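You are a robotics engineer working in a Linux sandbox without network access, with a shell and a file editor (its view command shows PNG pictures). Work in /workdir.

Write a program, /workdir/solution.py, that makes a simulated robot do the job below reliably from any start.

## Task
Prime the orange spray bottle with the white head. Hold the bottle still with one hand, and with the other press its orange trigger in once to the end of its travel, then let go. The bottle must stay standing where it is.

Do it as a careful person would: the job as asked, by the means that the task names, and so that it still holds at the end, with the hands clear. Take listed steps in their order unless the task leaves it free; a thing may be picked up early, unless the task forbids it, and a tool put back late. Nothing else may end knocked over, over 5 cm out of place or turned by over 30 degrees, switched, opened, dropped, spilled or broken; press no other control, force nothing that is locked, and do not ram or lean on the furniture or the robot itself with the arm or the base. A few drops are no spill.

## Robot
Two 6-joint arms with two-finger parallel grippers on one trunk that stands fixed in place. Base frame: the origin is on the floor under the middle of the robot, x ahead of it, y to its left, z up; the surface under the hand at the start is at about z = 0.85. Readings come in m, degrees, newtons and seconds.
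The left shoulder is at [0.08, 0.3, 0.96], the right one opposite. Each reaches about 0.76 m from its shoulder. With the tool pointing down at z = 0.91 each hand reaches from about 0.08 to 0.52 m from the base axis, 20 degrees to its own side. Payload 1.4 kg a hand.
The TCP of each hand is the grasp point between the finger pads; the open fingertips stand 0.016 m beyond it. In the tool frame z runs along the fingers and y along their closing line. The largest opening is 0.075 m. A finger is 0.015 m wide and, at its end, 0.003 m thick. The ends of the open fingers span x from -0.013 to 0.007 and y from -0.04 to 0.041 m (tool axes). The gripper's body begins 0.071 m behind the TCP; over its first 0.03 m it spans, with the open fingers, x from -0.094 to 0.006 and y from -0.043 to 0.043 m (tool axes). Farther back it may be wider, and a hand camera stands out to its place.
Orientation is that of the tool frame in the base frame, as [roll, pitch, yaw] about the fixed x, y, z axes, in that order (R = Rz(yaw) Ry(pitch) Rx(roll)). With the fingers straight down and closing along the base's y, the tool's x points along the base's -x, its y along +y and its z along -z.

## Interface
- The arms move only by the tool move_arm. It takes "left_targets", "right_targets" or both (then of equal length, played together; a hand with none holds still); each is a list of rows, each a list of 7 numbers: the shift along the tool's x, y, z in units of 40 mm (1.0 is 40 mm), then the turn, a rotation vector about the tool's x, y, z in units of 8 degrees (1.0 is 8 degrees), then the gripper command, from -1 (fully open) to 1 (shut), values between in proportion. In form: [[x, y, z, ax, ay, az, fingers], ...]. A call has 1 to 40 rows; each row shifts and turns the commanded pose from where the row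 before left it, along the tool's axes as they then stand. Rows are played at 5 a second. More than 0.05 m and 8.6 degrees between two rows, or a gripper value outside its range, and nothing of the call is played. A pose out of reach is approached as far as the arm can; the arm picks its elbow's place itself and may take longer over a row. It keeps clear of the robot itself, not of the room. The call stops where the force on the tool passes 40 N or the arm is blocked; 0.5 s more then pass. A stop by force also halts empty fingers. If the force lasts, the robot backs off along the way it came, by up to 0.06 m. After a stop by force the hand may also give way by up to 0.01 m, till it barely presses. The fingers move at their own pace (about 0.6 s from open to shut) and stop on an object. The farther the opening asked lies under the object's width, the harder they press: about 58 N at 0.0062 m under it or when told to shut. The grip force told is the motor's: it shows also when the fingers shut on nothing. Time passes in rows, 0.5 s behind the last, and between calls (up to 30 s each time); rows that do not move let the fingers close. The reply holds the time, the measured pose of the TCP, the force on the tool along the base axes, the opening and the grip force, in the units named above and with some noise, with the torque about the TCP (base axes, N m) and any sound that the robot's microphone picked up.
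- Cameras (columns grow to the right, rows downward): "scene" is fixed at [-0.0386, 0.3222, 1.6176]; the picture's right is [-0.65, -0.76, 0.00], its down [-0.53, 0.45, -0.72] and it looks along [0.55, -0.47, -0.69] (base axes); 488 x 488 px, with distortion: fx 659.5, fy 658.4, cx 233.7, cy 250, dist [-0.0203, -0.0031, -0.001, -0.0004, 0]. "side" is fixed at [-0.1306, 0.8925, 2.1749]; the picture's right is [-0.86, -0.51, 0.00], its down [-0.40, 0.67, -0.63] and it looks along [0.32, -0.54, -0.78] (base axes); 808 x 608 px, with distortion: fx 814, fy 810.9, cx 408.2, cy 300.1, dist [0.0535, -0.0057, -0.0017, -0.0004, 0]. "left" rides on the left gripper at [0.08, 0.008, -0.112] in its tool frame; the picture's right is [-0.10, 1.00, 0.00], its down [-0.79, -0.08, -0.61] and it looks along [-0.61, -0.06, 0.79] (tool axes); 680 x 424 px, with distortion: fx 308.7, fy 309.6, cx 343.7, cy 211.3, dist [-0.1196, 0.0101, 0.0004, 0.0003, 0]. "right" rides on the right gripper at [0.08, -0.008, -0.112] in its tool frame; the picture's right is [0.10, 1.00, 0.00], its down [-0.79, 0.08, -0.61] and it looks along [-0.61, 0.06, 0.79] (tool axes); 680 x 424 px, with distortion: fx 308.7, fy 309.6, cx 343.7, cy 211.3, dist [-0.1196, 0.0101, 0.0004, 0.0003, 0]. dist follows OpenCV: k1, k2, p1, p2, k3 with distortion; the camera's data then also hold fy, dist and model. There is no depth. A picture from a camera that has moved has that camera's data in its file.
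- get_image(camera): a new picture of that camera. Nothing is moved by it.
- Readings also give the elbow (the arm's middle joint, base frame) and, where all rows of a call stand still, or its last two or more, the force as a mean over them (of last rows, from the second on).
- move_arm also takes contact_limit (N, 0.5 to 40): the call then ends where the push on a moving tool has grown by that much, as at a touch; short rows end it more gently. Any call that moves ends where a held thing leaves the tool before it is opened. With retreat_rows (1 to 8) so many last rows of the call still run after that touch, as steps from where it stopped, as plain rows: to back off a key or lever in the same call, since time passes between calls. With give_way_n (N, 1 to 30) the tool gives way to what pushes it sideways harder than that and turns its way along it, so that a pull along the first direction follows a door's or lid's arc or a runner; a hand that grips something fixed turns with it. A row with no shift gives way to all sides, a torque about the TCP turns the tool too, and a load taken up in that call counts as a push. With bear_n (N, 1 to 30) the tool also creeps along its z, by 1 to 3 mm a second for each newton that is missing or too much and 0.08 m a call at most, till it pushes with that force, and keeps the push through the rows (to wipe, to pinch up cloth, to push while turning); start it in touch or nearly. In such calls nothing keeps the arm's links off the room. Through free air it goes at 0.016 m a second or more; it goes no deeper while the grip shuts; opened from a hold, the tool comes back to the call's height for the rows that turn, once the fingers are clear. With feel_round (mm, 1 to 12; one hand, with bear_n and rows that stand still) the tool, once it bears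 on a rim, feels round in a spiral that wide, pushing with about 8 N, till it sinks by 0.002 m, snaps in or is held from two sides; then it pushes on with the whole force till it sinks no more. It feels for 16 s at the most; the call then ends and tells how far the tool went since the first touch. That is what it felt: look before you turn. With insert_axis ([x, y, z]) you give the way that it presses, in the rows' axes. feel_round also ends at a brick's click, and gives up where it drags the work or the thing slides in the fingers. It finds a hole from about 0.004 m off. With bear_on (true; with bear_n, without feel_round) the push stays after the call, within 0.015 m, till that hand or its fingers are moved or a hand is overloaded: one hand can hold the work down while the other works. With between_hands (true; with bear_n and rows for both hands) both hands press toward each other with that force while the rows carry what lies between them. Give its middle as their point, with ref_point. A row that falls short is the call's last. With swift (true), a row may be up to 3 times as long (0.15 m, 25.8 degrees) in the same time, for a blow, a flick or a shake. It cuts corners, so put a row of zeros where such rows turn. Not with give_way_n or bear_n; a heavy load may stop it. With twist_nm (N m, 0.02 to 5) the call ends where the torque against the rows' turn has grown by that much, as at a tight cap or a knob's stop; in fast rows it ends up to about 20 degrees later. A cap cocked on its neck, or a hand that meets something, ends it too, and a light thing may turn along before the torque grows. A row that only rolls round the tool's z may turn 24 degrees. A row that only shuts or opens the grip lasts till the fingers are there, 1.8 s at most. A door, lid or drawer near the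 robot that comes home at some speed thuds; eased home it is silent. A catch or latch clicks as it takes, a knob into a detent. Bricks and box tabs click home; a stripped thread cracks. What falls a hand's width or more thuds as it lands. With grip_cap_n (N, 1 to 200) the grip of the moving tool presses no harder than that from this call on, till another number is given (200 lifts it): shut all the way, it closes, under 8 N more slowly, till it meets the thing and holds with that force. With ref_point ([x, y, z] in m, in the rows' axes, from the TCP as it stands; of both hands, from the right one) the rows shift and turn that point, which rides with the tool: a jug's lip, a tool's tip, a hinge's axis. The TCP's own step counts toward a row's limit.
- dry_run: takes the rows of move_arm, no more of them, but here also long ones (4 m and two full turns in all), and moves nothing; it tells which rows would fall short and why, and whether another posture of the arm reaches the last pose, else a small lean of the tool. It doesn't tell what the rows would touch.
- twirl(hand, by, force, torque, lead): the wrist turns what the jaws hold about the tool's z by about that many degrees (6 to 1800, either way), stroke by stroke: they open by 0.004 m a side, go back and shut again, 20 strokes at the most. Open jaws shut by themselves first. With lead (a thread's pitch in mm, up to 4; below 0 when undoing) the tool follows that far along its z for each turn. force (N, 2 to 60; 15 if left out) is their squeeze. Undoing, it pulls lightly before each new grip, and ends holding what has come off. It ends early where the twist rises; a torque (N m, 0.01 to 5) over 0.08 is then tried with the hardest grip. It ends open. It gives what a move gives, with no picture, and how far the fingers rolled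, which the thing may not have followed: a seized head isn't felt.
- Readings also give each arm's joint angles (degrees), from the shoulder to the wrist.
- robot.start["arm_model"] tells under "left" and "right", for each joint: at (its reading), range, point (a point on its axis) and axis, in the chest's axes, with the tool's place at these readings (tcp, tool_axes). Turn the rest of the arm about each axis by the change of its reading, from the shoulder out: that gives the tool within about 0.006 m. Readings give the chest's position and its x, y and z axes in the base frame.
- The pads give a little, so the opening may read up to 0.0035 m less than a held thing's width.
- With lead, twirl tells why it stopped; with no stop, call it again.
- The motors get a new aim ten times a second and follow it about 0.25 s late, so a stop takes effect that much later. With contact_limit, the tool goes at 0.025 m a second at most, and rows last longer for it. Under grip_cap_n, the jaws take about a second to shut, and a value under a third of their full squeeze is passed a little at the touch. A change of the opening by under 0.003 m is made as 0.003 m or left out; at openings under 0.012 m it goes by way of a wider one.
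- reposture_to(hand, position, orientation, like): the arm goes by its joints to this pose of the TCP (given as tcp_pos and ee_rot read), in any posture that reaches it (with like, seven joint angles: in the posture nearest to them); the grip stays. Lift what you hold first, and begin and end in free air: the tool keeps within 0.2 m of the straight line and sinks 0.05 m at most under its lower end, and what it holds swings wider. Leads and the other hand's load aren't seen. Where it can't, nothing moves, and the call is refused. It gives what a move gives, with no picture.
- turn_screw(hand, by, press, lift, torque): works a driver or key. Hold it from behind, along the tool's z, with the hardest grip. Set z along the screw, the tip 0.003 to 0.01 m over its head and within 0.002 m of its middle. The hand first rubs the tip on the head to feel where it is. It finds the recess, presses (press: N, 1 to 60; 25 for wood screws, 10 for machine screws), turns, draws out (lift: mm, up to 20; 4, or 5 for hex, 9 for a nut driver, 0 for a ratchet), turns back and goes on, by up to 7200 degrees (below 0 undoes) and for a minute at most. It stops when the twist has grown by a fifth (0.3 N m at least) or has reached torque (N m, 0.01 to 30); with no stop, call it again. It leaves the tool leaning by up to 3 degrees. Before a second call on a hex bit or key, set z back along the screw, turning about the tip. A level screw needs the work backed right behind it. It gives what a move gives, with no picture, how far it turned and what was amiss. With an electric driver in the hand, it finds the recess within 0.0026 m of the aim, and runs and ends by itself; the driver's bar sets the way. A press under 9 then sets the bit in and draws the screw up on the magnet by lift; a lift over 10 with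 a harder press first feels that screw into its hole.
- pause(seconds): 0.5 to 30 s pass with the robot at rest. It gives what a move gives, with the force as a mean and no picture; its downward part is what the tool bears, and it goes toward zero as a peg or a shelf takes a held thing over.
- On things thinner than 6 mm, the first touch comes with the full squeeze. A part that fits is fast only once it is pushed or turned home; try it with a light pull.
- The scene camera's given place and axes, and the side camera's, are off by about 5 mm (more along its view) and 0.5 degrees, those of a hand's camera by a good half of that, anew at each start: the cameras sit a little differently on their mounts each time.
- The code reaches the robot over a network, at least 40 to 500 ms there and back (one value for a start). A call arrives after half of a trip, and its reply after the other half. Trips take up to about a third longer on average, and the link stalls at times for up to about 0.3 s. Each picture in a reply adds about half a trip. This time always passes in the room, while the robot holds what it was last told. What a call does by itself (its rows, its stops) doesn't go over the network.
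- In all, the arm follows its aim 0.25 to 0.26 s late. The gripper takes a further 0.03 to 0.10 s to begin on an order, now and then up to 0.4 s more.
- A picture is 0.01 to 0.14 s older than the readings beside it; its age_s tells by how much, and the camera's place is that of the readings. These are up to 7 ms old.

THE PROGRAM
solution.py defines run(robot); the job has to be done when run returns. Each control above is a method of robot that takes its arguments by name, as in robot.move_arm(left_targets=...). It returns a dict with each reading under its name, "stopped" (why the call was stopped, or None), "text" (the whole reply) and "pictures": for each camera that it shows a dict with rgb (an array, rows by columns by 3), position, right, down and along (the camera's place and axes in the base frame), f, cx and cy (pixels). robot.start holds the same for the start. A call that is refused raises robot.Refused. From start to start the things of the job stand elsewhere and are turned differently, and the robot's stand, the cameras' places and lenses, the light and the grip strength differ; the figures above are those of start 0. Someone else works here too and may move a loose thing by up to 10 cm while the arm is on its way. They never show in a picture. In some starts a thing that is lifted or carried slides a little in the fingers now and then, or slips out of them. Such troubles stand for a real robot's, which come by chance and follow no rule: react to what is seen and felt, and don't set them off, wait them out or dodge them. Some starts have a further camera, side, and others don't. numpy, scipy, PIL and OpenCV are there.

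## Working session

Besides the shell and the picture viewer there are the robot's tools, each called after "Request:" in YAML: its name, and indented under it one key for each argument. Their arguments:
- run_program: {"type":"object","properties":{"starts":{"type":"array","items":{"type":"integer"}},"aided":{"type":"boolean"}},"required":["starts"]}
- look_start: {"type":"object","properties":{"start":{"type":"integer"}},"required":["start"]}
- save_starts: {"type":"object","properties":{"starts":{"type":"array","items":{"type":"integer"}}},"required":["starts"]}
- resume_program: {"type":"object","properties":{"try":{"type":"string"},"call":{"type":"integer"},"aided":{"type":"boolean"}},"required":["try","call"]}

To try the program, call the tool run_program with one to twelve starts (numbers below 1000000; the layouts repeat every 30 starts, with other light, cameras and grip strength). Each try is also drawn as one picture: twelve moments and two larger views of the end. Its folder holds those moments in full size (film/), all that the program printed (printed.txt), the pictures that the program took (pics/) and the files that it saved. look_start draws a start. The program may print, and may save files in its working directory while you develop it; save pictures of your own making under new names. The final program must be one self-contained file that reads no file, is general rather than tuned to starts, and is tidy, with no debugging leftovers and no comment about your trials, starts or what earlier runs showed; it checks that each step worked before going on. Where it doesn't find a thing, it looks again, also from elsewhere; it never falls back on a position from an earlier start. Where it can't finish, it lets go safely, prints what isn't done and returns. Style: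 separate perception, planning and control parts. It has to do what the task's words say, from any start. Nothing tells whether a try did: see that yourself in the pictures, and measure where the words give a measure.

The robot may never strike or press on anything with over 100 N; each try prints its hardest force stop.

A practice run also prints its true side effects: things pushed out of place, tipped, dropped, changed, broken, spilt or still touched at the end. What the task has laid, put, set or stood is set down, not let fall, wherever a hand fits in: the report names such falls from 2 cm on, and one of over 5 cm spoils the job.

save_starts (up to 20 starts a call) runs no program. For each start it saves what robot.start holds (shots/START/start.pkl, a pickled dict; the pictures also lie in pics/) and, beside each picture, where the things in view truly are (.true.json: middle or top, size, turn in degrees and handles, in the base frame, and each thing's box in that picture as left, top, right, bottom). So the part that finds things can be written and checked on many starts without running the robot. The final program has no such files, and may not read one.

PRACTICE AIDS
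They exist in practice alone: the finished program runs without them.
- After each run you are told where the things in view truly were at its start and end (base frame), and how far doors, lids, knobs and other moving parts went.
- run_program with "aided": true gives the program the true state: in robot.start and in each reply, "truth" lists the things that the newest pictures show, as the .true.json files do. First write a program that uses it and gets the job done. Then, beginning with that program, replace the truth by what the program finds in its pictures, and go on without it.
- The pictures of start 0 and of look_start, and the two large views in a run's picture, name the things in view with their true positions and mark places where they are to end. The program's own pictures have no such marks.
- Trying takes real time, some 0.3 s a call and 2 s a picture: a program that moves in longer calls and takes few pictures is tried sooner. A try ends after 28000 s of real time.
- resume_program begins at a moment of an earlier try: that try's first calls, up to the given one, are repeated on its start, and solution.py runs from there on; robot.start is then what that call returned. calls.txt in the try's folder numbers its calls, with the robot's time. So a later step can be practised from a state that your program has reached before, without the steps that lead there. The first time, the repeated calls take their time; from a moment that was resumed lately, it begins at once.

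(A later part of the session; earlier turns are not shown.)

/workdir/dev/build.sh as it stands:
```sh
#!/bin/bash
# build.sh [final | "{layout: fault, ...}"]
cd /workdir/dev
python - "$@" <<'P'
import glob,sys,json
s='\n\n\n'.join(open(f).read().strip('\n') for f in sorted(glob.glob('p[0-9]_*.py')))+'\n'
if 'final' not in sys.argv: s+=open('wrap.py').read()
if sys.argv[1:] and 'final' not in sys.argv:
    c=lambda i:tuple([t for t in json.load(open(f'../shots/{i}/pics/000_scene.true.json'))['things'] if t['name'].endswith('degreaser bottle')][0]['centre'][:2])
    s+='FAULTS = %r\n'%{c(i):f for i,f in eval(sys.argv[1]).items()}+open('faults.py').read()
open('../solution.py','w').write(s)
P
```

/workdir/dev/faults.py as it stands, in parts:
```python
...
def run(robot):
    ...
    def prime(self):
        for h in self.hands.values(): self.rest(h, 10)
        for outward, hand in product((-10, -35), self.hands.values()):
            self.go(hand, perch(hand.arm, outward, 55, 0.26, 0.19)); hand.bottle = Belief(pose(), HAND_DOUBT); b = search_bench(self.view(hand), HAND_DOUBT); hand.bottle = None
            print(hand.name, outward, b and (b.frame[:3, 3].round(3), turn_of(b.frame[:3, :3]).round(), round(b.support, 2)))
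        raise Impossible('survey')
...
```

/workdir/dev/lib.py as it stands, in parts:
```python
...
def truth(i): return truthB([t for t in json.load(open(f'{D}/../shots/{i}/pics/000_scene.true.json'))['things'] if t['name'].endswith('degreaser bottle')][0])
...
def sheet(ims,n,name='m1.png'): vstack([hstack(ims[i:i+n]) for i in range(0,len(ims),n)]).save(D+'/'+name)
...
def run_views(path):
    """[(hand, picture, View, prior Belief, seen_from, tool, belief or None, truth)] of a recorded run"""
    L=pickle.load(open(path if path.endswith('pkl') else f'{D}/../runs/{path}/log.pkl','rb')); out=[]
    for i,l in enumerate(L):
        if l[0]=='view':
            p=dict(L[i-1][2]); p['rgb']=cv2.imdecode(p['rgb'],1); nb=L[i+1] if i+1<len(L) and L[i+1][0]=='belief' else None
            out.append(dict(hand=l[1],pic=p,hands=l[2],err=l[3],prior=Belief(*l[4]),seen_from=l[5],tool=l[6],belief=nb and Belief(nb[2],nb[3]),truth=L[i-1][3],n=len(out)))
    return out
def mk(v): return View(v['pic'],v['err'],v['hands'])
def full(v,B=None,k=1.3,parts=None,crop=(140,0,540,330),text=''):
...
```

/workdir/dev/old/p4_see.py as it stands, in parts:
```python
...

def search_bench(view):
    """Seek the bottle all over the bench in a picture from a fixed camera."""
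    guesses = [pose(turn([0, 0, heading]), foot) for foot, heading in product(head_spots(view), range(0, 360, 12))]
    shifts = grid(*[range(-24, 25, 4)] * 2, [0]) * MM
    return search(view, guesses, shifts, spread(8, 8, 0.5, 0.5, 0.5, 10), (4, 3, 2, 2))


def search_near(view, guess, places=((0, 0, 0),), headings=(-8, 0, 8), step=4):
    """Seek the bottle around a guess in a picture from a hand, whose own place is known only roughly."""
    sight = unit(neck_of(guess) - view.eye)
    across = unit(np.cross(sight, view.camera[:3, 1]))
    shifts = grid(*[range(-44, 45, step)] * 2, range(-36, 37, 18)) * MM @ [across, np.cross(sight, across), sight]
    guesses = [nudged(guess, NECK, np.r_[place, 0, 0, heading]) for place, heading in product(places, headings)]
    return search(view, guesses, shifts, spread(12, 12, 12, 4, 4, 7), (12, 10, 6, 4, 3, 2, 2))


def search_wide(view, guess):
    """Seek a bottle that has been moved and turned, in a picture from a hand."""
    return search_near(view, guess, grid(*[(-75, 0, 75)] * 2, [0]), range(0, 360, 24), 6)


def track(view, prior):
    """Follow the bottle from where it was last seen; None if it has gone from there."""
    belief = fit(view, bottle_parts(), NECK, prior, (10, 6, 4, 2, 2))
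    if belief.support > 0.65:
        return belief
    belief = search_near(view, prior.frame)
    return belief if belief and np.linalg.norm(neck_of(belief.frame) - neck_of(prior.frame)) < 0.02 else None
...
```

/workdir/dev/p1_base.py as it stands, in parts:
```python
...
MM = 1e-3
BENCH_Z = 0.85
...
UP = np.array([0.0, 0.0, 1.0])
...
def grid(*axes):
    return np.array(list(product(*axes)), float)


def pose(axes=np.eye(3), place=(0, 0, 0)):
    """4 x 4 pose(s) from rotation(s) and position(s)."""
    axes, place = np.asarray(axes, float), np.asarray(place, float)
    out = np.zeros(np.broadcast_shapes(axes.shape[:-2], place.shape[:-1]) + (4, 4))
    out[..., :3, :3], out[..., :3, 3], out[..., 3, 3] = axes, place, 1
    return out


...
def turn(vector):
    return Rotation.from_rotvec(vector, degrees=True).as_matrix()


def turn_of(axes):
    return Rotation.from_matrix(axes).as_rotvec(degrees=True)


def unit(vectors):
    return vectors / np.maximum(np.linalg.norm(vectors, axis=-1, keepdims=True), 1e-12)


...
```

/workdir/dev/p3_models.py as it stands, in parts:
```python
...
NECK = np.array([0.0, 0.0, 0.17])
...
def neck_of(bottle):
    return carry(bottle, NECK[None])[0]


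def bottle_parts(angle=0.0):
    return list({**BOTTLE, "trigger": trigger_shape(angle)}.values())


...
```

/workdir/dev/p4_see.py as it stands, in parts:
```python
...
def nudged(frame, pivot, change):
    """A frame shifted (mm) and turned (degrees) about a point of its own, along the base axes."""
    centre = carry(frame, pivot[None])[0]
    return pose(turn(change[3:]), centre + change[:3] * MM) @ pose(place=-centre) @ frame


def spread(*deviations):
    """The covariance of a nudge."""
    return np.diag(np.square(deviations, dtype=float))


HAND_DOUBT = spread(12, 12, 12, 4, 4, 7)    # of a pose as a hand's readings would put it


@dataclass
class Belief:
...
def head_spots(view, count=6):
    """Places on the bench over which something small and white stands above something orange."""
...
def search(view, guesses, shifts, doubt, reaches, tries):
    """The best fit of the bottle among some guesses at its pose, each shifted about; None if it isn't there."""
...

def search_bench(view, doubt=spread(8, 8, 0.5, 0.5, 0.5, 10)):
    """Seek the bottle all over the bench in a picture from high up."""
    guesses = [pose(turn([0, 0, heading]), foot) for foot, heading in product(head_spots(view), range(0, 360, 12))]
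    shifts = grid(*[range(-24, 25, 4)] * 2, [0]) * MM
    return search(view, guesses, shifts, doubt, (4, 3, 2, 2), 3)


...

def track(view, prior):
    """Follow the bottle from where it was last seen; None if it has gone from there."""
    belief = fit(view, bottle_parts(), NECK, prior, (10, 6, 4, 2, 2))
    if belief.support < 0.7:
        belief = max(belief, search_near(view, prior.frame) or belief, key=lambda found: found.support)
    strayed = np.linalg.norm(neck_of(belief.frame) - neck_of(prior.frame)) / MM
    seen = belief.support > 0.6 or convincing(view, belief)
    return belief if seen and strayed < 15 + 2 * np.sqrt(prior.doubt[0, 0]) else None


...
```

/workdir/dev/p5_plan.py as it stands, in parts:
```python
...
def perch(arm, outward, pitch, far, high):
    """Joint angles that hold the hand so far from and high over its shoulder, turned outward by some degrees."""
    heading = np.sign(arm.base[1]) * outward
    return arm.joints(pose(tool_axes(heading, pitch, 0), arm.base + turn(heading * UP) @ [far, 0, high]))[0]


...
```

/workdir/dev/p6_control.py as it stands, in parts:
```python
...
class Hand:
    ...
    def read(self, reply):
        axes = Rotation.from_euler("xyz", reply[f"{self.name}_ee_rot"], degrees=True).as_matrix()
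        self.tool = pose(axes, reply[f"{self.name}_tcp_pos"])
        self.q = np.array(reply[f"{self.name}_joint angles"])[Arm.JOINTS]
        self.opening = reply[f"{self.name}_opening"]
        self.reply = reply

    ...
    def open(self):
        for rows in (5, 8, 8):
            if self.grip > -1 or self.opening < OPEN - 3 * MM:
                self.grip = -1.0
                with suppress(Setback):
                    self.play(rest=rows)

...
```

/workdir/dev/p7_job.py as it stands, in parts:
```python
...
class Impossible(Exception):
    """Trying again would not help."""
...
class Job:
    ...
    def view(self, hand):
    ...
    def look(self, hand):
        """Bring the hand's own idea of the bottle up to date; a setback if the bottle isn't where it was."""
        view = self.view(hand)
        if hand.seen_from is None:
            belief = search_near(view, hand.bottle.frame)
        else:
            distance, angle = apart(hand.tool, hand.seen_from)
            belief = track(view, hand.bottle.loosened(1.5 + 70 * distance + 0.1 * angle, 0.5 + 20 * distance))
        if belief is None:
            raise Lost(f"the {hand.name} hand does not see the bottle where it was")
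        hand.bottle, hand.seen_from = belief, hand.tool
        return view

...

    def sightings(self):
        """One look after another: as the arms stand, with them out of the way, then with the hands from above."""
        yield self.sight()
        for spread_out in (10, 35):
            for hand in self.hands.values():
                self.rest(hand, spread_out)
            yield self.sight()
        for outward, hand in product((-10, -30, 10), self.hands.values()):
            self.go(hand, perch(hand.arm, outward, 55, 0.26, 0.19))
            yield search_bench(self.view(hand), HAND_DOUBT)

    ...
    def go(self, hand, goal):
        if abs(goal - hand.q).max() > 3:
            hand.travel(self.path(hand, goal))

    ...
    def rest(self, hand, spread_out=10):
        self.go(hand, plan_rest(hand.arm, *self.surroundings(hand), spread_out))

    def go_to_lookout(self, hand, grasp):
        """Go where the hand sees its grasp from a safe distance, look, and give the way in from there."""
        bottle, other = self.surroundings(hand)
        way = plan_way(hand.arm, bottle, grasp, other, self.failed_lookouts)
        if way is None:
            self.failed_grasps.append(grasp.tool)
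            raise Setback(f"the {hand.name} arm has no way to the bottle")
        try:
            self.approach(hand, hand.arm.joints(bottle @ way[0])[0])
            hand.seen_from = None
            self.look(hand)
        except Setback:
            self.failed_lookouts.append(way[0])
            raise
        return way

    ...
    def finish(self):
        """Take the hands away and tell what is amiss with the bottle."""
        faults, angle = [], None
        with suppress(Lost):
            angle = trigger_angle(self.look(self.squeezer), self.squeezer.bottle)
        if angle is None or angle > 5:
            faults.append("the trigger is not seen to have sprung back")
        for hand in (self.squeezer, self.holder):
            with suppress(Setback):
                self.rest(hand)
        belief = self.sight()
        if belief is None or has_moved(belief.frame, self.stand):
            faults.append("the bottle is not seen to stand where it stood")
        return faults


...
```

View /workdir/dev/m1.png

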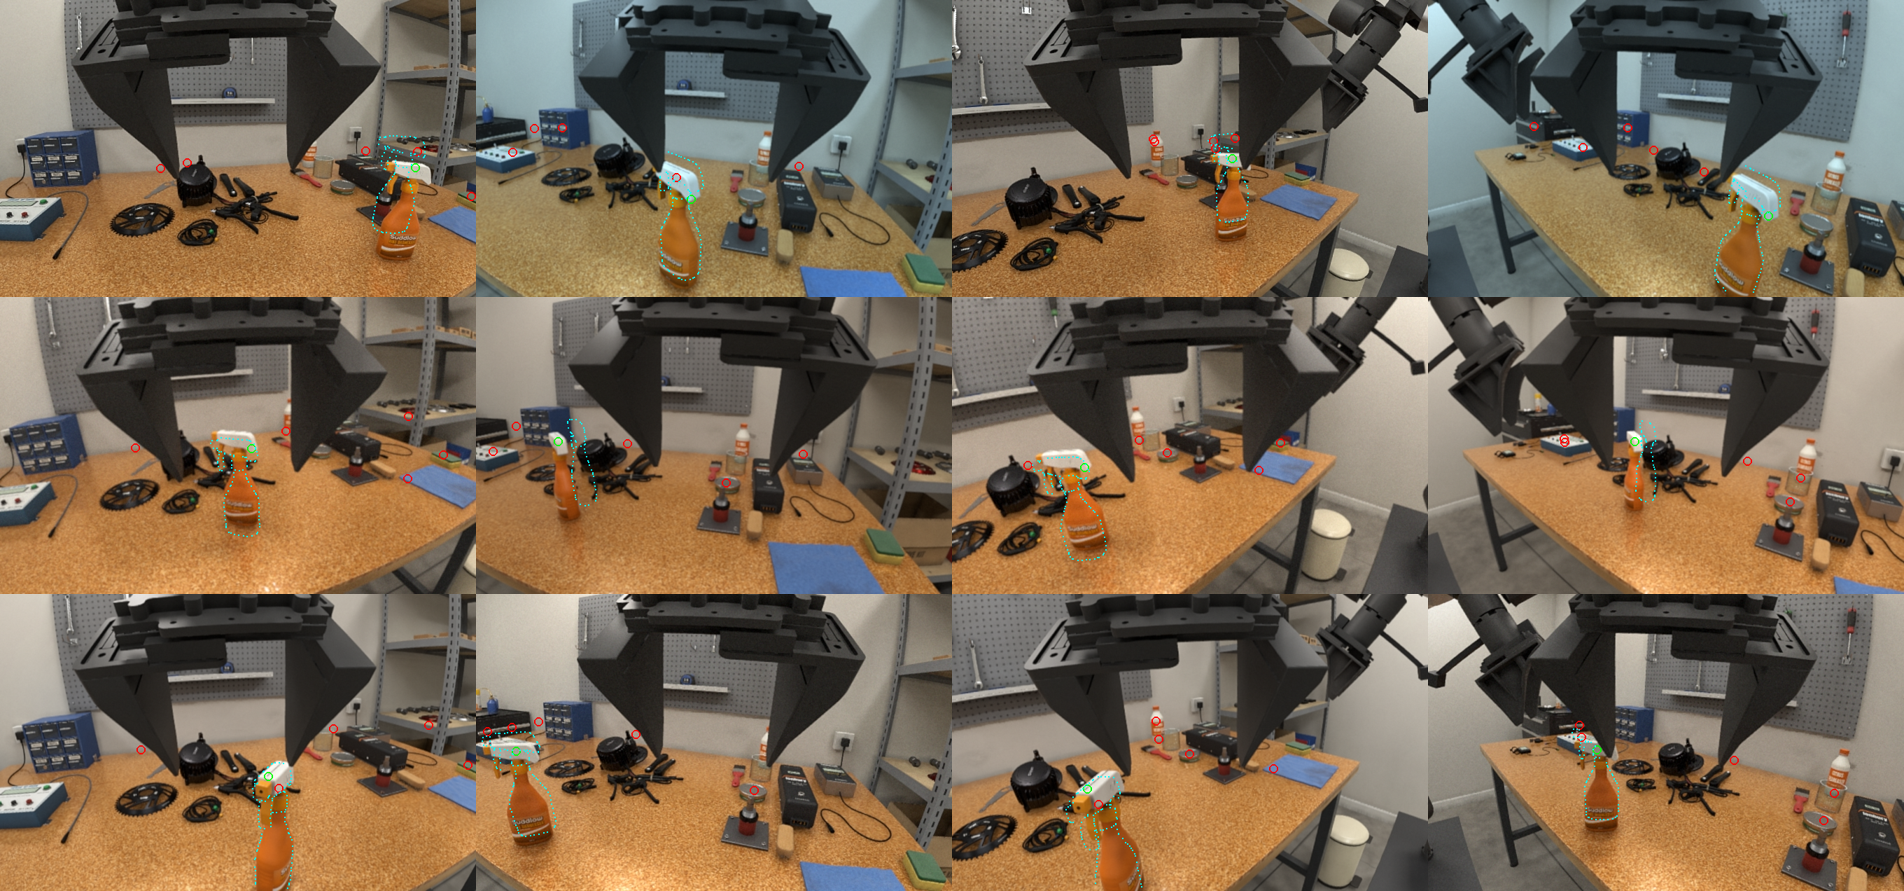

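```bash
cd /workdir/dev; python - <<'E'
s=open('p4_see.py').read()
a=s.index('def search_bench('); b=s.index('def track(')
s=s[:a]+'''def search_bench(view):
    """Seek the bottle all over the bench in a picture from a fixed camera."""
    guesses = [pose(turn(heading * UP), foot) for foot, heading in product(head_spots(view), range(0, 360, 12))]
    shifts = grid(*[range(-24, 25, 4)] * 2, [0]) * MM
    return search(view, guesses, shifts, spread(8, 8, 0.5, 0.5, 0.5, 10), (4, 3, 2, 2), 3)


def search_near(view, guess, depths=range(-30, 31, 15), headings=(-8, 0, 8)):
    """Seek the bottle around a guess in a picture from a hand, whose own place is known only roughly."""
    sight = unit(neck_of(guess) - view.eye)
    across = unit(np.cross(sight, view.camera[:3, 1]))
    shifts = grid(*[range(-45, 46, 3)] * 2) * MM @ [across, np.cross(sight, across)]
    guesses = [nudged(guess, NECK, np.r_[depth * sight, heading * UP]) for depth, heading in product(depths, headings)]
    return search(view, guesses, shifts, spread(12, 12, 12, 4, 4, 7), (10, 6, 4, 3, 2, 2), 10)


def survey(view):
    """Seek the bottle all over the bench in a picture from a raised hand."""
    for foot in head_spots(view, 2):
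        seen = search_near(view, pose(place=foot), range(-120, 121, 30), range(0, 360, 15))
        if seen is not None and seen.support > 0.7:
            heading = np.degrees(np.arctan2(seen.frame[1, 0], seen.frame[0, 0]))
            return Belief(pose(turn(heading * UP), [*neck_of(seen.frame)[:2], BENCH_Z]), seen.doubt)
    return None


'''+s[b:]
s=s.replace('''HAND_DOUBT = spread(12, 12, 12, 4, 4, 7)    # of a pose as a hand's readings would put it


''','')
open('p4_see.py','w').write(s)
s=open('p7_job.py').read()
s=s.replace("yield search_bench(self.view(hand), HAND_DOUBT)","yield survey(self.view(hand))")
open('p7_job.py','w').write(s)
E
sed -i 's/Belief(pose(), HAND_DOUBT); b = search_bench(self.view(hand), HAND_DOUBT)/Belief(pose(), np.eye(6)); b = survey(self.view(hand))/' faults.py
cat > t_survey2.py <<'E'
from lib import *
np.set_printoptions(suppress=True,linewidth=200,precision=1)
for n in (2,14,5,9,22):
    for v in run_views(f'014_start{n}'):
        t0=time.time(); b=survey(mk(v)); B=truth(n)
        print(n,v['hand'],b and ((b.frame-B)[:2,3]*1e3,turn_of(B[:3,:3].T@b.frame[:3,:3])[2].round()),'%.1f s'%(time.time()-t0))
E
OMP_NUM_THREADS=1 python t_survey2.py
```

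```text
2 left (array([-29.2,   4.1]), np.float64(-1.0)) 7.1 s
2 right (array([-4.8,  2.3]), np.float64(0.0)) 4.5 s
2 left (array([-7.7,  2.9]), np.float64(-6.0)) 4.9 s
2 right (array([ 5. , -1.5]), np.float64(1.0)) 4.8 s
14 left (array([ 9.4, -3.9]), np.float64(-2.0)) 6.1 s
14 right (array([-39.9,  26.2]), np.float64(4.0)) 7.5 s
14 left (array([ 3.5, -8.4]), np.float64(-3.0)) 6.8 s
14 right (array([-29.4,  19.7]), np.float64(4.0)) 6.4 s
5 left (array([ 4.7, -6.4]), np.float64(-2.0)) 5.3 s
5 right (array([-0.5,  9.5]), np.float64(0.0)) 8.2 s
5 left (array([  9.3, -10.7]), np.float64(-2.0)) 5.5 s
5 right (array([4.1, 3.5]), np.float64(-1.0)) 4.9 s
9 left (array([6.3, 1.1]), np.float64(2.0)) 5.1 s
9 right (array([16.7,  3. ]), np.float64(-5.0)) 7.0 s
9 left (array([2.6, 0.1]), np.float64(3.0)) 5.1 s
9 right (array([11.4,  8.1]), np.float64(-7.0)) 5.8 s
22 left (array([6.1, 0.5]), np.float64(1.0)) 5.4 s
22 right (array([-14.4,  16.5]), np.float64(4.0)) 8.1 s
22 left (array([8.7, 2.6]), np.float64(-0.0)) 5.5 s
22 right (array([-13.8,  17.7]), np.float64(6.0)) 4.3 s
```

```bash
cd /workdir/dev; python - <<'E'
s=open('p7_job.py').read()
a=s.index('    def sightings(self):'); b=s.index('        if belief is None:\n            raise Impossible("the bottle is nowhere')
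s=s[:a]+'''    def seek(self):
        """Look as the arms stand, then with them out of the way, then with each hand from above; None at worst."""
        belief = self.sight()
        for spread_out in (10, 35):
            if belief is None:
                self.rest_both(spread_out)
                belief = self.sight()
        for outward, hand in product((-10, -35, 10), self.hands.values()):
            if belief is None:
                with suppress(Setback):
                    self.go(hand, perch(hand.arm, outward, 55, 0.26, 0.19))
                belief = survey(self.view(hand))
        return belief

    def find_bottle(self):
        for hand in self.hands.values():
            hand.seen_from = None
        belief = self.seek()
'''+s[b:]
s=s.replace('''    def go_to_lookout(''','''    def rest_both(self, spread_out=10):
        for hand in (self.squeezer, self.holder):
            with suppress(Setback):
                self.rest(hand, spread_out)

    def go_to_lookout(''')
s=s.replace('''        for hand in (self.squeezer, self.holder):
            with suppress(Setback):
                self.rest(hand)
        belief = self.sight()
''','''        self.rest_both()
        belief = self.seek()
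''')
open('p7_job.py','w').write(s)
E
./build.sh "{2:('blind',),14:('blind',),7:('skew',12),8:('skew',17),9:('moved',3,70,60,20),10:('moved',3,-60,-70,0)}"
```

```text
(no output)
```

Request:
run_program:
  starts: [2,14,7,8,9,10]
  aided: true

```text
start 2: the program ran to its end; ended at 129 s after 64 calls; force stops 0; side effects: none; picture: runs/015_start2/film.png
truly, at the start (base frame, m): bike degreaser bottle middle [0.495, -0.153, 0.962], turned -114.0 degrees; bike degreaser bottle trigger middle [0.508, -0.125, 1.03], turned to -0.0 degrees (shut 0.0, open 20.0); microfibre cloth middle [0.48, -0.512, 0.853], its own corners [[0.37, -0.417, 0.854], [0.385, -0.619, 0.853], [0.589, -0.607, 0.855], [0.576, -0.402, 0.856]], 100% lying open; nail brush middle [0.62, -0.37, 0.867], turned -5.0 degrees; wiring harness middle [0.645, 0.289, 0.857], turned 163.0 degrees; lock ring middle [0.65, -0.28, 0.9], turned -90.0 degrees; yellow harness brake connector middle [0.649, 0.239, 0.865], turned -60.0 degrees; yellow-ringed harness brake connector middle [0.657, 0.278, 0.864], turned -121.0 degrees; blue-ringed harness throttle connector middle [0.659, 0.253, 0.868], turned -80.0 degrees; green harness display connector middle [0.67, 0.251, 0.876], turned -59.0 degrees; harness branch middle [0.679, 0.299, 0.869]; harness branch middle [0.682, 0.294, 0.865]; harness branch middle [0.683, 0.297, 0.858]; harness branch middle [0.689, 0.29, 0.859]; harness cable middle [0.69, 0.269, 0.859]; harness main connector middle [0.694, 0.238, 0.856], turned 56.0 degrees
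truly, at the end (base frame, m): bike degreaser bottle middle [0.497, -0.152, 0.962], turned -114.0 degrees; bike degreaser bottle trigger middle [0.509, -0.124, 1.03], turned to -0.0 degrees (shut 0.0, open 20.0); microfibre cloth middle [0.48, -0.512, 0.853], its own corners [[0.37, -0.417, 0.854], [0.385, -0.619, 0.853], [0.589, -0.607, 0.855], [0.576, -0.402, 0.856]], 100% lying open; nail brush middle [0.62, -0.37, 0.867], turned -5.0 degrees; sponge middle [0.58, -0.68, 0.866]; lock ring middle [0.65, -0.28, 0.9], turned -90.0 degrees; yellow harness brake connector middle [0.649, 0.239, 0.865], turned -60.0 degrees
truly, parts that move: bike degreaser bottle trigger turns from 0 (shut) to 20 (open) degrees: -0 at the start, -0 to 20 on the way, -0 at the end; left brake handle turns from 0 (shut) to 22 (open) degrees: -0 at the start, -0 to -0 on the way, -0 at the end; right brake handle turns from 0 (shut) to 22 (open) degrees: -0 at the start, -0 to -0 on the way, -0 at the end; left barrel adjuster turns from 0 (shut) to 1800 (open) degrees: 0 at the start, 0 to 0 on the way, 0 at the end
FAULT ('blind',)
SHUT right 30 0.024 ; SHUT left 30 0.0513 click; seen 19.0; The bottle is primed.
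cpu 38, t 129, min support 0.82

start 14: the program ran to its end; ended at 124 s after 61 calls; force stops 0; side effects: none; picture: runs/015_start14/film.png
truly, at the start (base frame, m): bike degreaser bottle middle [0.621, 0.189, 0.962], turned -121.0 degrees; bike degreaser bottle trigger middle [0.637, 0.215, 1.03], turned to -0.0 degrees (shut 0.0, open 20.0); microfibre cloth middle [0.53, -0.462, 0.853], its own corners [[0.42, -0.367, 0.854], [0.435, -0.569, 0.853], [0.639, -0.557, 0.855], [0.626, -0.352, 0.856]], 100% lying open; nail brush middle [0.67, -0.32, 0.867], turned -5.0 degrees; yellow harness brake connector middle [0.699, 0.289, 0.865], turned -60.0 degrees; wiring harness middle [0.695, 0.339, 0.857], turned 163.0 degrees; yellow-ringed harness brake connector middle [0.707, 0.328, 0.864], turned -121.0 degrees; blue-ringed harness throttle connector middle [0.709, 0.303, 0.868], turned -80.0 degrees; lock ring middle [0.7, -0.23, 0.9], turned -90.0 degrees; green harness display connector middle [0.72, 0.301, 0.876], turned -59.0 degrees; harness branch middle [0.729, 0.349, 0.869]; harness branch middle [0.732, 0.344, 0.865]; harness branch middle [0.733, 0.347, 0.858]; harness cable middle [0.74, 0.319, 0.859]; harness branch middle [0.739, 0.34, 0.859]; harness main connector middle [0.744, 0.288, 0.856], turned 56.0 degrees
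truly, at the end (base frame, m): bike degreaser bottle middle [0.622, 0.19, 0.962], turned -121.0 degrees; bike degreaser bottle trigger middle [0.638, 0.216, 1.03], turned to -0.0 degrees (shut 0.0, open 20.0); microfibre cloth middle [0.53, -0.462, 0.853], its own corners [[0.42, -0.367, 0.854], [0.435, -0.569, 0.853], [0.639, -0.557, 0.855], [0.626, -0.352, 0.856]], 100% lying open; sponge middle [0.63, -0.63, 0.866]
truly, parts that move: bike degreaser bottle trigger turns from 0 (shut) to 20 (open) degrees: -0 at the start, -0 to 20 on the way, -0 at the end; right brake handle turns from 0 (shut) to 22 (open) degrees: -0 at the start, -0 to -0 on the way, -0 at the end; left brake handle turns from 0 (shut) to 22 (open) degrees: -0 at the start, -0 to -0 on the way, -0 at the end; right barrel adjuster turns from 0 (shut) to 1800 (open) degrees: 0 at the start, 0 to 0 on the way, 0 at the end; left barrel adjuster turns from 0 (shut) to 1800 (open) degrees: 0 at the start, 0 to 0 on the way, 0 at the end
FAULT ('blind',)
SHUT right 30 0.0239 ; SHUT left 30 0.0497 click; seen 19.0; The bottle is primed.
cpu 34, t 124, min support 0.79

start 7: the program ran to its end; ended at 114 s after 59 calls; force stops 0; side effects: none; picture: runs/015_start7/film.png
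truly, at the start (base frame, m): bike degreaser bottle middle [0.506, -0.003, 0.962], turned 55.0 degrees; bike degreaser bottle trigger middle [0.488, -0.028, 1.03], turned to -0.0 degrees (shut 0.0, open 20.0); lock ring middle [0.6, -0.33, 0.9], turned -90.0 degrees; wiring harness middle [0.595, 0.239, 0.857], turned 163.0 degrees; nail brush middle [0.57, -0.42, 0.867], turned -5.0 degrees; yellow-ringed harness brake connector middle [0.607, 0.228, 0.864], turned -121.0 degrees; yellow harness brake connector middle [0.599, 0.189, 0.865], turned -60.0 degrees; blue-ringed harness throttle connector middle [0.609, 0.203, 0.868], turned -80.0 degrees; harness branch middle [0.629, 0.249, 0.869]; green harness display connector middle [0.62, 0.201, 0.876], turned -59.0 degrees; harness branch middle [0.632, 0.244, 0.865]; harness branch middle [0.633, 0.247, 0.858]; harness branch middle [0.639, 0.24, 0.859]; harness cable middle [0.64, 0.219, 0.859]; microfibre cloth middle [0.43, -0.562, 0.853], its own corners [[0.32, -0.467, 0.854], [0.335, -0.669, 0.853], [0.539, -0.657, 0.855], [0.526, -0.452, 0.856]], 100% lying open; harness main connector middle [0.644, 0.188, 0.856], turned 56.0 degrees
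truly, at the end (base frame, m): bike degreaser bottle middle [0.509, -0.003, 0.962], turned 42.0 degrees; bike degreaser bottle trigger middle [0.486, -0.024, 1.03], turned to -0.0 degrees (shut 0.0, open 20.0); lock ring middle [0.6, -0.33, 0.9], turned -90.0 degrees; nail brush middle [0.57, -0.42, 0.867], turned -5.0 degrees; microfibre cloth middle [0.43, -0.562, 0.853], its own corners [[0.32, -0.467, 0.854], [0.335, -0.669, 0.853], [0.539, -0.657, 0.855], [0.526, -0.452, 0.856]], 100% lying open; wiring harness middle [0.595, 0.239, 0.857], turned 163.0 degrees; yellow-ringed harness brake connector middle [0.607, 0.228, 0.864], turned -121.0 degrees; harness branch middle [0.629, 0.249, 0.869]; blue-ringed harness throttle connector middle [0.609, 0.203, 0.868], turned -80.0 degrees; yellow harness brake connector middle [0.599, 0.189, 0.865], turned -60.0 degrees; green harness display connector middle [0.62, 0.201, 0.876], turned -59.0 degrees; harness branch middle [0.632, 0.244, 0.865]; harness branch middle [0.633, 0.247, 0.858]; harness branch middle [0.639, 0.24, 0.859]; harness cable middle [0.64, 0.219, 0.859]; test lead plug middle [0.591, 0.566, 0.855], turned 96.0 degrees
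truly, parts that move: bike degreaser bottle trigger turns from 0 (shut) to 20 (open) degrees: -0 at the start, -0 to 20 on the way, -0 at the end; right brake handle turns from 0 (shut) to 22 (open) degrees: -0 at the start, -0 to -0 on the way, -0 at the end; left brake handle turns from 0 (shut) to 22 (open) degrees: -0 at the start, -0 to -0 on the way, -0 at the end; left barrel adjuster turns from 0 (shut) to 1800 (open) degrees: 0 at the start, 0 to 0 on the way, 0 at the end
FAULT ('skew', 12)
SHUT right 30 0.024 ; SHUT left 30 0.0456 click; seen 20.0; The bottle is primed.
cpu 28, t 112, min support 0.72

start 8: the program ran to its end; ended at 103 s after 53 calls; force stops 0; side effects: none; picture: runs/015_start8/film.png
truly, at the start (base frame, m): bike degreaser bottle middle [0.464, 0.056, 0.962], turned -132.0 degrees; bike degreaser bottle trigger middle [0.484, 0.079, 1.03], turned to -0.0 degrees (shut 0.0, open 20.0); nail brush middle [0.62, -0.42, 0.867], turned -5.0 degrees; lock ring middle [0.65, -0.33, 0.9], turned -90.0 degrees; wiring harness middle [0.645, 0.239, 0.857], turned 163.0 degrees; yellow-ringed harness brake connector middle [0.657, 0.228, 0.864], turned -121.0 degrees; microfibre cloth middle [0.48, -0.562, 0.853], its own corners [[0.37, -0.467, 0.854], [0.385, -0.669, 0.853], [0.589, -0.657, 0.855], [0.576, -0.452, 0.856]], 100% lying open; yellow harness brake connector middle [0.649, 0.189, 0.865], turned -60.0 degrees; blue-ringed harness throttle connector middle [0.659, 0.203, 0.868], turned -80.0 degrees; harness branch middle [0.679, 0.249, 0.869]; green harness display connector middle [0.67, 0.201, 0.876], turned -59.0 degrees; harness branch middle [0.682, 0.244, 0.865]; harness branch middle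 [0.683, 0.247, 0.858]; harness branch middle [0.689, 0.24, 0.859]; harness cable middle [0.69, 0.219, 0.859]; harness main connector middle [0.694, 0.188, 0.856], turned 56.0 degrees
truly, at the end (base frame, m): bike degreaser bottle middle [0.46, 0.062, 0.962], turned -115.0 degrees; bike degreaser bottle trigger middle [0.473, 0.09, 1.03], turned to -0.0 degrees (shut 0.0, open 20.0); microfibre cloth middle [0.48, -0.562, 0.853], its own corners [[0.37, -0.467, 0.854], [0.385, -0.669, 0.853], [0.589, -0.657, 0.855], [0.576, -0.452, 0.856]], 100% lying open; lock ring middle [0.65, -0.33, 0.9], turned -90.0 degrees; nail brush middle [0.62, -0.42, 0.867], turned -5.0 degrees; wiring harness middle [0.645, 0.239, 0.857], turned 163.0 degrees; yellow-ringed harness brake connector middle [0.657, 0.228, 0.864], turned -121.0 degrees; blue-ringed harness throttle connector middle [0.659, 0.203, 0.868], turned -80.0 degrees; yellow harness brake connector middle [0.649, 0.189, 0.865], turned -60.0 degrees; harness branch middle [0.679, 0.249, 0.869]; green harness display connector middle [0.67, 0.201, 0.876], turned -59.0 degrees; harness branch middle [0.682, 0.244, 0.865]; harness branch middle [0.683, 0.247, 0.858]; harness branch middle [0.689, 0.24, 0.859]; test lead plug middle [0.641, 0.566, 0.855], turned 96.0 degrees; harness cable middle [0.69, 0.219, 0.859]
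truly, parts that move: bike degreaser bottle trigger turns from 0 (shut) to 20 (open) degrees: -0 at the start, -0 to 20 on the way, -0 at the end; right brake handle turns from 0 (shut) to 22 (open) degrees: -0 at the start, -0 to -0 on the way, -0 at the end; left brake handle turns from 0 (shut) to 22 (open) degrees: -0 at the start, -0 to -0 on the way, -0 at the end
FAULT ('skew', 17)
MOVED t=57 ([0.464, 0.056, 0.962], -132.0, 0, -0.0) -> ([0.46, 0.062, 0.962], -114.0, 0, -0.0)
SHUT right 30 0.0239 ; SHUT left 30 0.0501 click; seen 19.0; The bottle is primed.
cpu 19, t 101, min support 0.78

start 9: the program ran to its end; ended at 160 s after 73 calls; force stops 0; side effects: none; picture: runs/015_start9/film.png
truly, at the start (base frame, m): bike degreaser bottle middle [0.521, 0.144, 0.962], turned -44.0 degrees; bike degreaser bottle trigger middle [0.499, 0.165, 1.03], turned to -0.0 degrees (shut 0.0, open 20.0); microfibre cloth middle [0.48, -0.512, 0.853], its own corners [[0.37, -0.417, 0.854], [0.385, -0.619, 0.853], [0.589, -0.607, 0.855], [0.576, -0.402, 0.856]], 100% lying open; nail brush middle [0.62, -0.37, 0.867], turned -5.0 degrees; lock ring middle [0.65, -0.28, 0.9], turned -90.0 degrees; yellow harness brake connector middle [0.649, 0.239, 0.865], turned -60.0 degrees; yellow-ringed harness brake connector middle [0.657, 0.278, 0.864], turned -121.0 degrees; blue-ringed harness throttle connector middle [0.659, 0.253, 0.868], turned -80.0 degrees; green harness display connector middle [0.67, 0.251, 0.876], turned -59.0 degrees; harness branch middle [0.679, 0.299, 0.869]; harness branch middle [0.682, 0.294, 0.865]; harness branch middle [0.683, 0.297, 0.858]; harness branch middle [0.689, 0.29, 0.859]; harness cable middle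 [0.69, 0.269, 0.859]; harness main connector middle [0.694, 0.238, 0.856], turned 56.0 degrees; right brake handle middle [0.713, 0.156, 0.862], turned to -0.0 degrees (shut 0.0, open 22.0)
truly, at the end (base frame, m): bike degreaser bottle middle [0.521, 0.144, 0.962], turned -44.0 degrees; bike degreaser bottle trigger middle [0.499, 0.165, 1.03], turned to -0.0 degrees (shut 0.0, open 20.0); microfibre cloth middle [0.48, -0.512, 0.853], its own corners [[0.37, -0.417, 0.854], [0.385, -0.619, 0.853], [0.589, -0.607, 0.855], [0.576, -0.402, 0.856]], 100% lying open; nail brush middle [0.62, -0.37, 0.867], turned -5.0 degrees; lock ring middle [0.65, -0.28, 0.9], turned -90.0 degrees; yellow-ringed harness brake connector middle [0.657, 0.278, 0.864], turned -121.0 degrees; yellow harness brake connector middle [0.649, 0.239, 0.865], turned -60.0 degrees; blue-ringed harness throttle connector middle [0.659, 0.253, 0.868], turned -80.0 degrees; green harness display connector middle [0.67, 0.251, 0.876], turned -59.0 degrees; harness branch middle [0.679, 0.299, 0.869]; harness branch middle [0.682, 0.294, 0.865]; harness branch middle [0.683, 0.297, 0.858]; harness branch middle [0.689, 0.29, 0.859]; harness cable middle [0.69, 0.269, 0.859]; harness main connector middle [0.694, 0.238, 0.856], turned 56.0 degrees; test lead plug middle [0.641, 0.616, 0.855], turned 96.0 degrees
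truly, parts that move: bike degreaser bottle trigger turns from 0 (shut) to 20 (open) degrees: -0 at the start, -0 to 20 on the way, -0 at the end; right brake handle turns from 0 (shut) to 22 (open) degrees: -0 at the start, -0 to -0 on the way, -0 at the end; left brake handle turns from 0 (shut) to 22 (open) degrees: -0 at the start, -0 to -0 on the way, -0 at the end
FAULT ('moved', 3, 70, 60, 20)
SIGHT None
Backing off: the left hand does not see the bottle where it was.
SIGHT None
PLAN 0.23 squeezer right hd -92 p -0 r   0 at [ 15.7   3.5 146. ] | hold hd 180 p 50 r  -0 at [ 33.1   0.  218.1]
SHUT left 30 0.0239 ; SHUT right 30 0.0512 click; seen 20.0; The bottle is primed.
cpu 51, t 158, min support 0.77

start 10: the program ran to its end; ended at 147 s after 72 calls; force stops 0; side effects: none; picture: runs/015_start10/film.png
truly, at the start (base frame, m): bike degreaser bottle middle [0.609, 0.034, 0.962], turned 69.0 degrees; bike degreaser bottle trigger middle [0.598, 0.005, 1.03], turned to -0.0 degrees (shut 0.0, open 20.0); microfibre cloth middle [0.53, -0.512, 0.853], its own corners [[0.42, -0.417, 0.854], [0.435, -0.619, 0.853], [0.639, -0.607, 0.855], [0.626, -0.402, 0.856]], 100% lying open; nail brush middle [0.67, -0.37, 0.867], turned -5.0 degrees; wiring harness middle [0.695, 0.289, 0.857], turned 163.0 degrees; lock ring middle [0.7, -0.28, 0.9], turned -90.0 degrees; yellow harness brake connector middle [0.699, 0.239, 0.865], turned -60.0 degrees; yellow-ringed harness brake connector middle [0.707, 0.278, 0.864], turned -121.0 degrees; blue-ringed harness throttle connector middle [0.709, 0.253, 0.868], turned -80.0 degrees; green harness display connector middle [0.72, 0.251, 0.876], turned -59.0 degrees; harness branch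 middle [0.729, 0.299, 0.869]; harness branch middle [0.732, 0.294, 0.865]; harness branch middle [0.733, 0.297, 0.858]; harness branch middle [0.739, 0.29, 0.859]; harness cable middle [0.74, 0.269, 0.859]; harness main connector middle [0.744, 0.238, 0.856], turned 56.0 degrees
truly, at the end (base frame, m): bike degreaser bottle middle [0.609, 0.033, 0.962], turned 69.0 degrees; bike degreaser bottle trigger middle [0.598, 0.005, 1.03], turned to -0.0 degrees (shut 0.0, open 20.0); microfibre cloth middle [0.53, -0.512, 0.853], its own corners [[0.42, -0.417, 0.854], [0.435, -0.619, 0.853], [0.639, -0.607, 0.855], [0.626, -0.402, 0.856]], 100% lying open; nail brush middle [0.67, -0.37, 0.867], turned -5.0 degrees; lock ring middle [0.7, -0.28, 0.9], turned -90.0 degrees; wiring harness middle [0.695, 0.289, 0.857], turned 163.0 degrees; yellow-ringed harness brake connector middle [0.707, 0.278, 0.864], turned -121.0 degrees; yellow harness brake connector middle [0.699, 0.239, 0.865], turned -60.0 degrees; blue-ringed harness throttle connector middle [0.709, 0.253, 0.868], turned -80.0 degrees; green harness display connector middle [0.72, 0.251, 0.876], turned -59.0 degrees; harness branch middle [0.729, 0.299, 0.869]; harness branch middle [0.732, 0.294, 0.865]; harness branch middle [0.733, 0.297, 0.858]; harness branch middle [0.739, 0.29, 0.859]; harness cable middle [0.74, 0.269, 0.859]
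truly, parts that move: bike degreaser bottle trigger turns from 0 (shut) to 20 (open) degrees: -0 at the start, -0 to 20 on the way, -0 at the end; left brake handle turns from 0 (shut) to 22 (open) degrees: -0 at the start, -0 to -0 on the way, -0 at the end; right brake handle turns from 0 (shut) to 22 (open) degrees: -0 at the start, -0 to -0 on the way, -0 at the end; left barrel adjuster turns from 0 (shut) to 1800 (open) degrees: 0 at the start, 0 to 0 on the way, 0 at the end
FAULT ('moved', 3, -60, -70, 0)
Backing off: the left hand does not see the bottle where it was.
PLAN 0.29 squeezer left hd  92 p -0 r   0 at [ 15.7  -3.5 146. ] | hold hd 180 p 30 r  -0 at [ 34.9   0.  216. ]
Backing off: the bottle has been moved.
PLAN 0.31 squeezer left hd  86 p -0 r   0 at [ 15.3  -5.1 144. ] | hold hd 180 p 10 r  -0 at [ 35.9   0.  213.4]
SHUT right 30 0.0241 ; SHUT left 30 0.0448 click; seen 20.0; The bottle is primed.
cpu 59, t 145, min support 0.74
```

```bash
cd /workdir/dev; grep -B8 "SHUT left" ../runs/015_start10/detail.txt | tail -9 | cut -c1-170; grep -B5 "SHUT left" ../runs/015_start7/detail.txt | cut -c1-170; grep -B3 "SHUT left" ../runs/015_start2/detail.txt | cut -c1-170; python - <<'E'
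from lib import *
ims=[]
for r in ('015_start10','015_start7','015_start2'):
    V=run_views(r); k=[i for i,v in enumerate(V) if v['belief'] is None and v['truth'][3]>15][0]
    ims+=[full(V[k-1],k=1.5,crop=(170,20,520,330),text=r),full(V[k],k=1.5,crop=(170,20,520,330),parts=bottle_parts(20.))]
sheet([ims[i] for i in (0,2,4,1,3,5)],3)
E
```

```text
      TRUTH t=102.7 ([0.608, 0.034, 0.962], 69.0, 0, -0.0)
        reach t=105.0 left (2.0, 1.8, 2.5) [-0.4  0.3  0.5  0.7  0.2  0.6]
105.0 look left  sup 0.91 like 0.39  d [-0.3 -0.4 -0.3] [0.1 0.  0.2]  sd [0.5 0.3 0.6 0.6] | hd  86 p -0 r  -1 at [ 13.8 -33.2 143.9]
        reach t=106.7 left (2.0, 1.8, 2.5) [-1.2 -0.6  0.6  0.5  0.3  0.6]
106.7 look left  sup 0.94 like 0.29  d [-0.7 -0.1  0.3] [0.1 0.  0.3]  sd [0.4 0.3 0.5 0.5] | hd  86 p -0 r  -1 at [ 14.5 -17.6 142.5]
        reach t=108.3 left (2.0, 1.8, 2.5) [-1.3  0.7  0.8  0.1  0.2  0.1]
108.3 look left  sup 0.94 like 0.38  d [-0.  -0.3  0.3] [ 0.   0.  -0.1]  sd [0.4 0.3 0.5 0.5] | hd  86 p -0 r  -0 at [ 16.   -5.6 142.4]
      TRUTH t=112.1 ([0.608, 0.033, 0.962], 69.0, 0, 20.0)
SHUT left (30,) 0.0448 29.5
        reach t=80.0 left (2.0, 1.8, 2.5) [-0.2 -1.  -0.8 -0.1  0.1  0.3]
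 80.0 look left  sup 0.90 like 0.23  d [-0.5 -0.5  0.3] [ 0.1 -0.  -0.1]  sd [0.3 0.4 0.5 0.5] | hd  86 p -0 r  -0 at [ 14.  -15.6 143.6]
        reach t=81.3 left (2.0, 1.8, 2.5) [-1.9 -0.2  0.6 -0.1 -0.5  0.6]
 81.3 look left  sup 0.94 like 0.28  d [-0.3  0.1  0.1] [-0.1 -0.   0. ]  sd [0.3 0.4 0.5 0.5] | hd  86 p  0 r  -1 at [ 15.3  -5.7 142. ]
      TRUTH t=85.1 ([0.509, -0.003, 0.963], 43.0, 0, 20.0)
SHUT left (30,) 0.0456 26.2
        reach t=83.6 left (2.0, 1.8, 2.5) [-1.1  0.8 -0.4 -0.3 -0.2 -0.2]
 83.6 look left  sup 0.97 like 0.42  d [-2.9  0.8  0.4] [ 0.   0.1 -0. ]  sd [0.3 0.4 0.4 0.5] | hd-110 p  7 r   0 at [ 18.8   0.5 145.2]
      TRUTH t=87.3 ([0.496, -0.151, 0.963], -114.0, 0, 20.0)
SHUT left (30,) 0.0513 30.5Traceback (most recent call last):
  File "<stdin>", line 4, in <module>
  File "/workdir/dev/lib.py", line 30, in run_views
    out.append(dict(hand=l[1],pic=p,hands=l[2],err=l[3],prior=Belief(*l[4]),seen_from=l[5],tool=l[6],belief=nb and Belief(nb[2],nb[3]),truth=L[i-1][3],n=len(out)))
                                                              ~~~~~~^^^^^^^
TypeError: lib.Belief() argument after * must be an iterable, not NoneType
```

View /workdir/dev/m1.png

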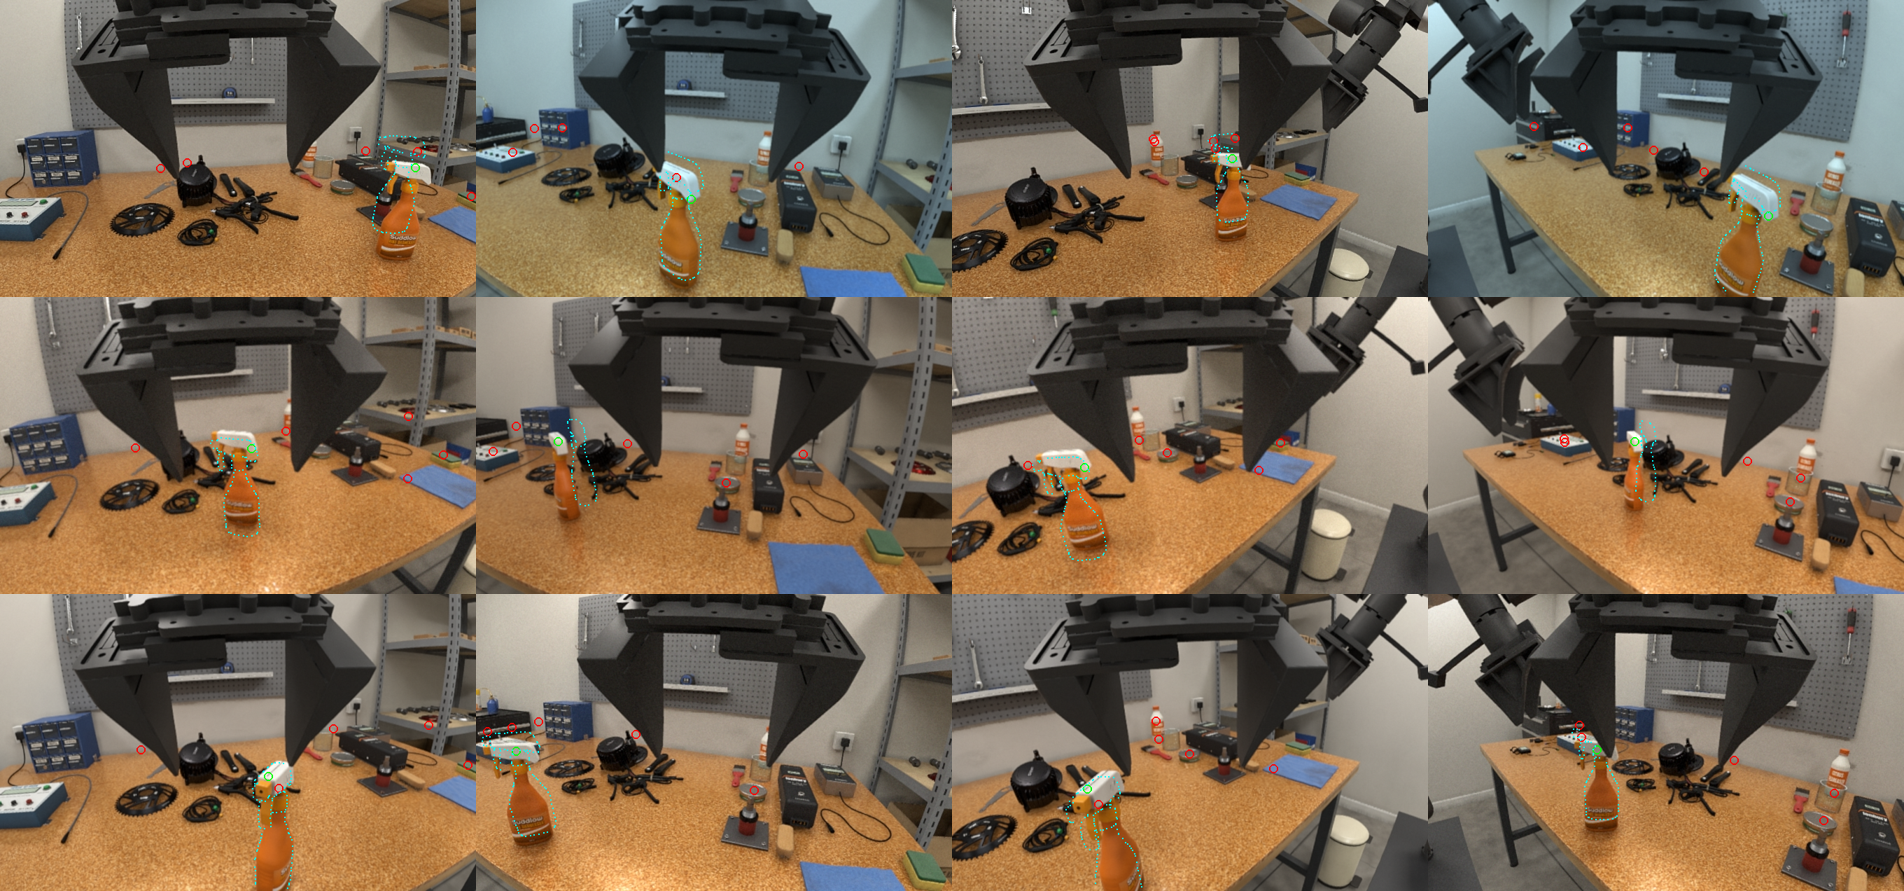

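```bash
cd /workdir/dev; sed -i 's/prior=Belief(\*l\[4\])/prior=l[4] and Belief(*l[4])/' lib.py; python - <<'E'
from lib import *
ims=[]
for r in ('015_start10','015_start7','013_start3'):
    V=run_views(r); k=[i for i,v in enumerate(V) if v['belief'] is None and v['truth'][3]>15][0]
    ims+=[full(V[k-1],k=1.3,crop=(170,20,520,330),text=r),full(V[k],k=1.3,crop=(170,20,520,330),parts=bottle_parts(20.))]
sheet([ims[i] for i in (0,2,4,1,3,5)],3)
E
grep -B2 "SHUT left" ../runs/013_start3/detail.txt | cut -c1-170
```

```text
129.6 look left  sup 0.96 like 0.34  d [-0.3 -0.3  0.2] [ 0.1 -0.1 -0.1]  sd [0.4 0.3 0.5 0.6] | hd  86 p -0 r   0 at [ 15.5  -4.2 144.7]
      TRUTH t=133.2 ([0.44, 0.163, 0.963], 63.0, 0, 20.0)
SHUT left (30,) 0.0506 28.1
```

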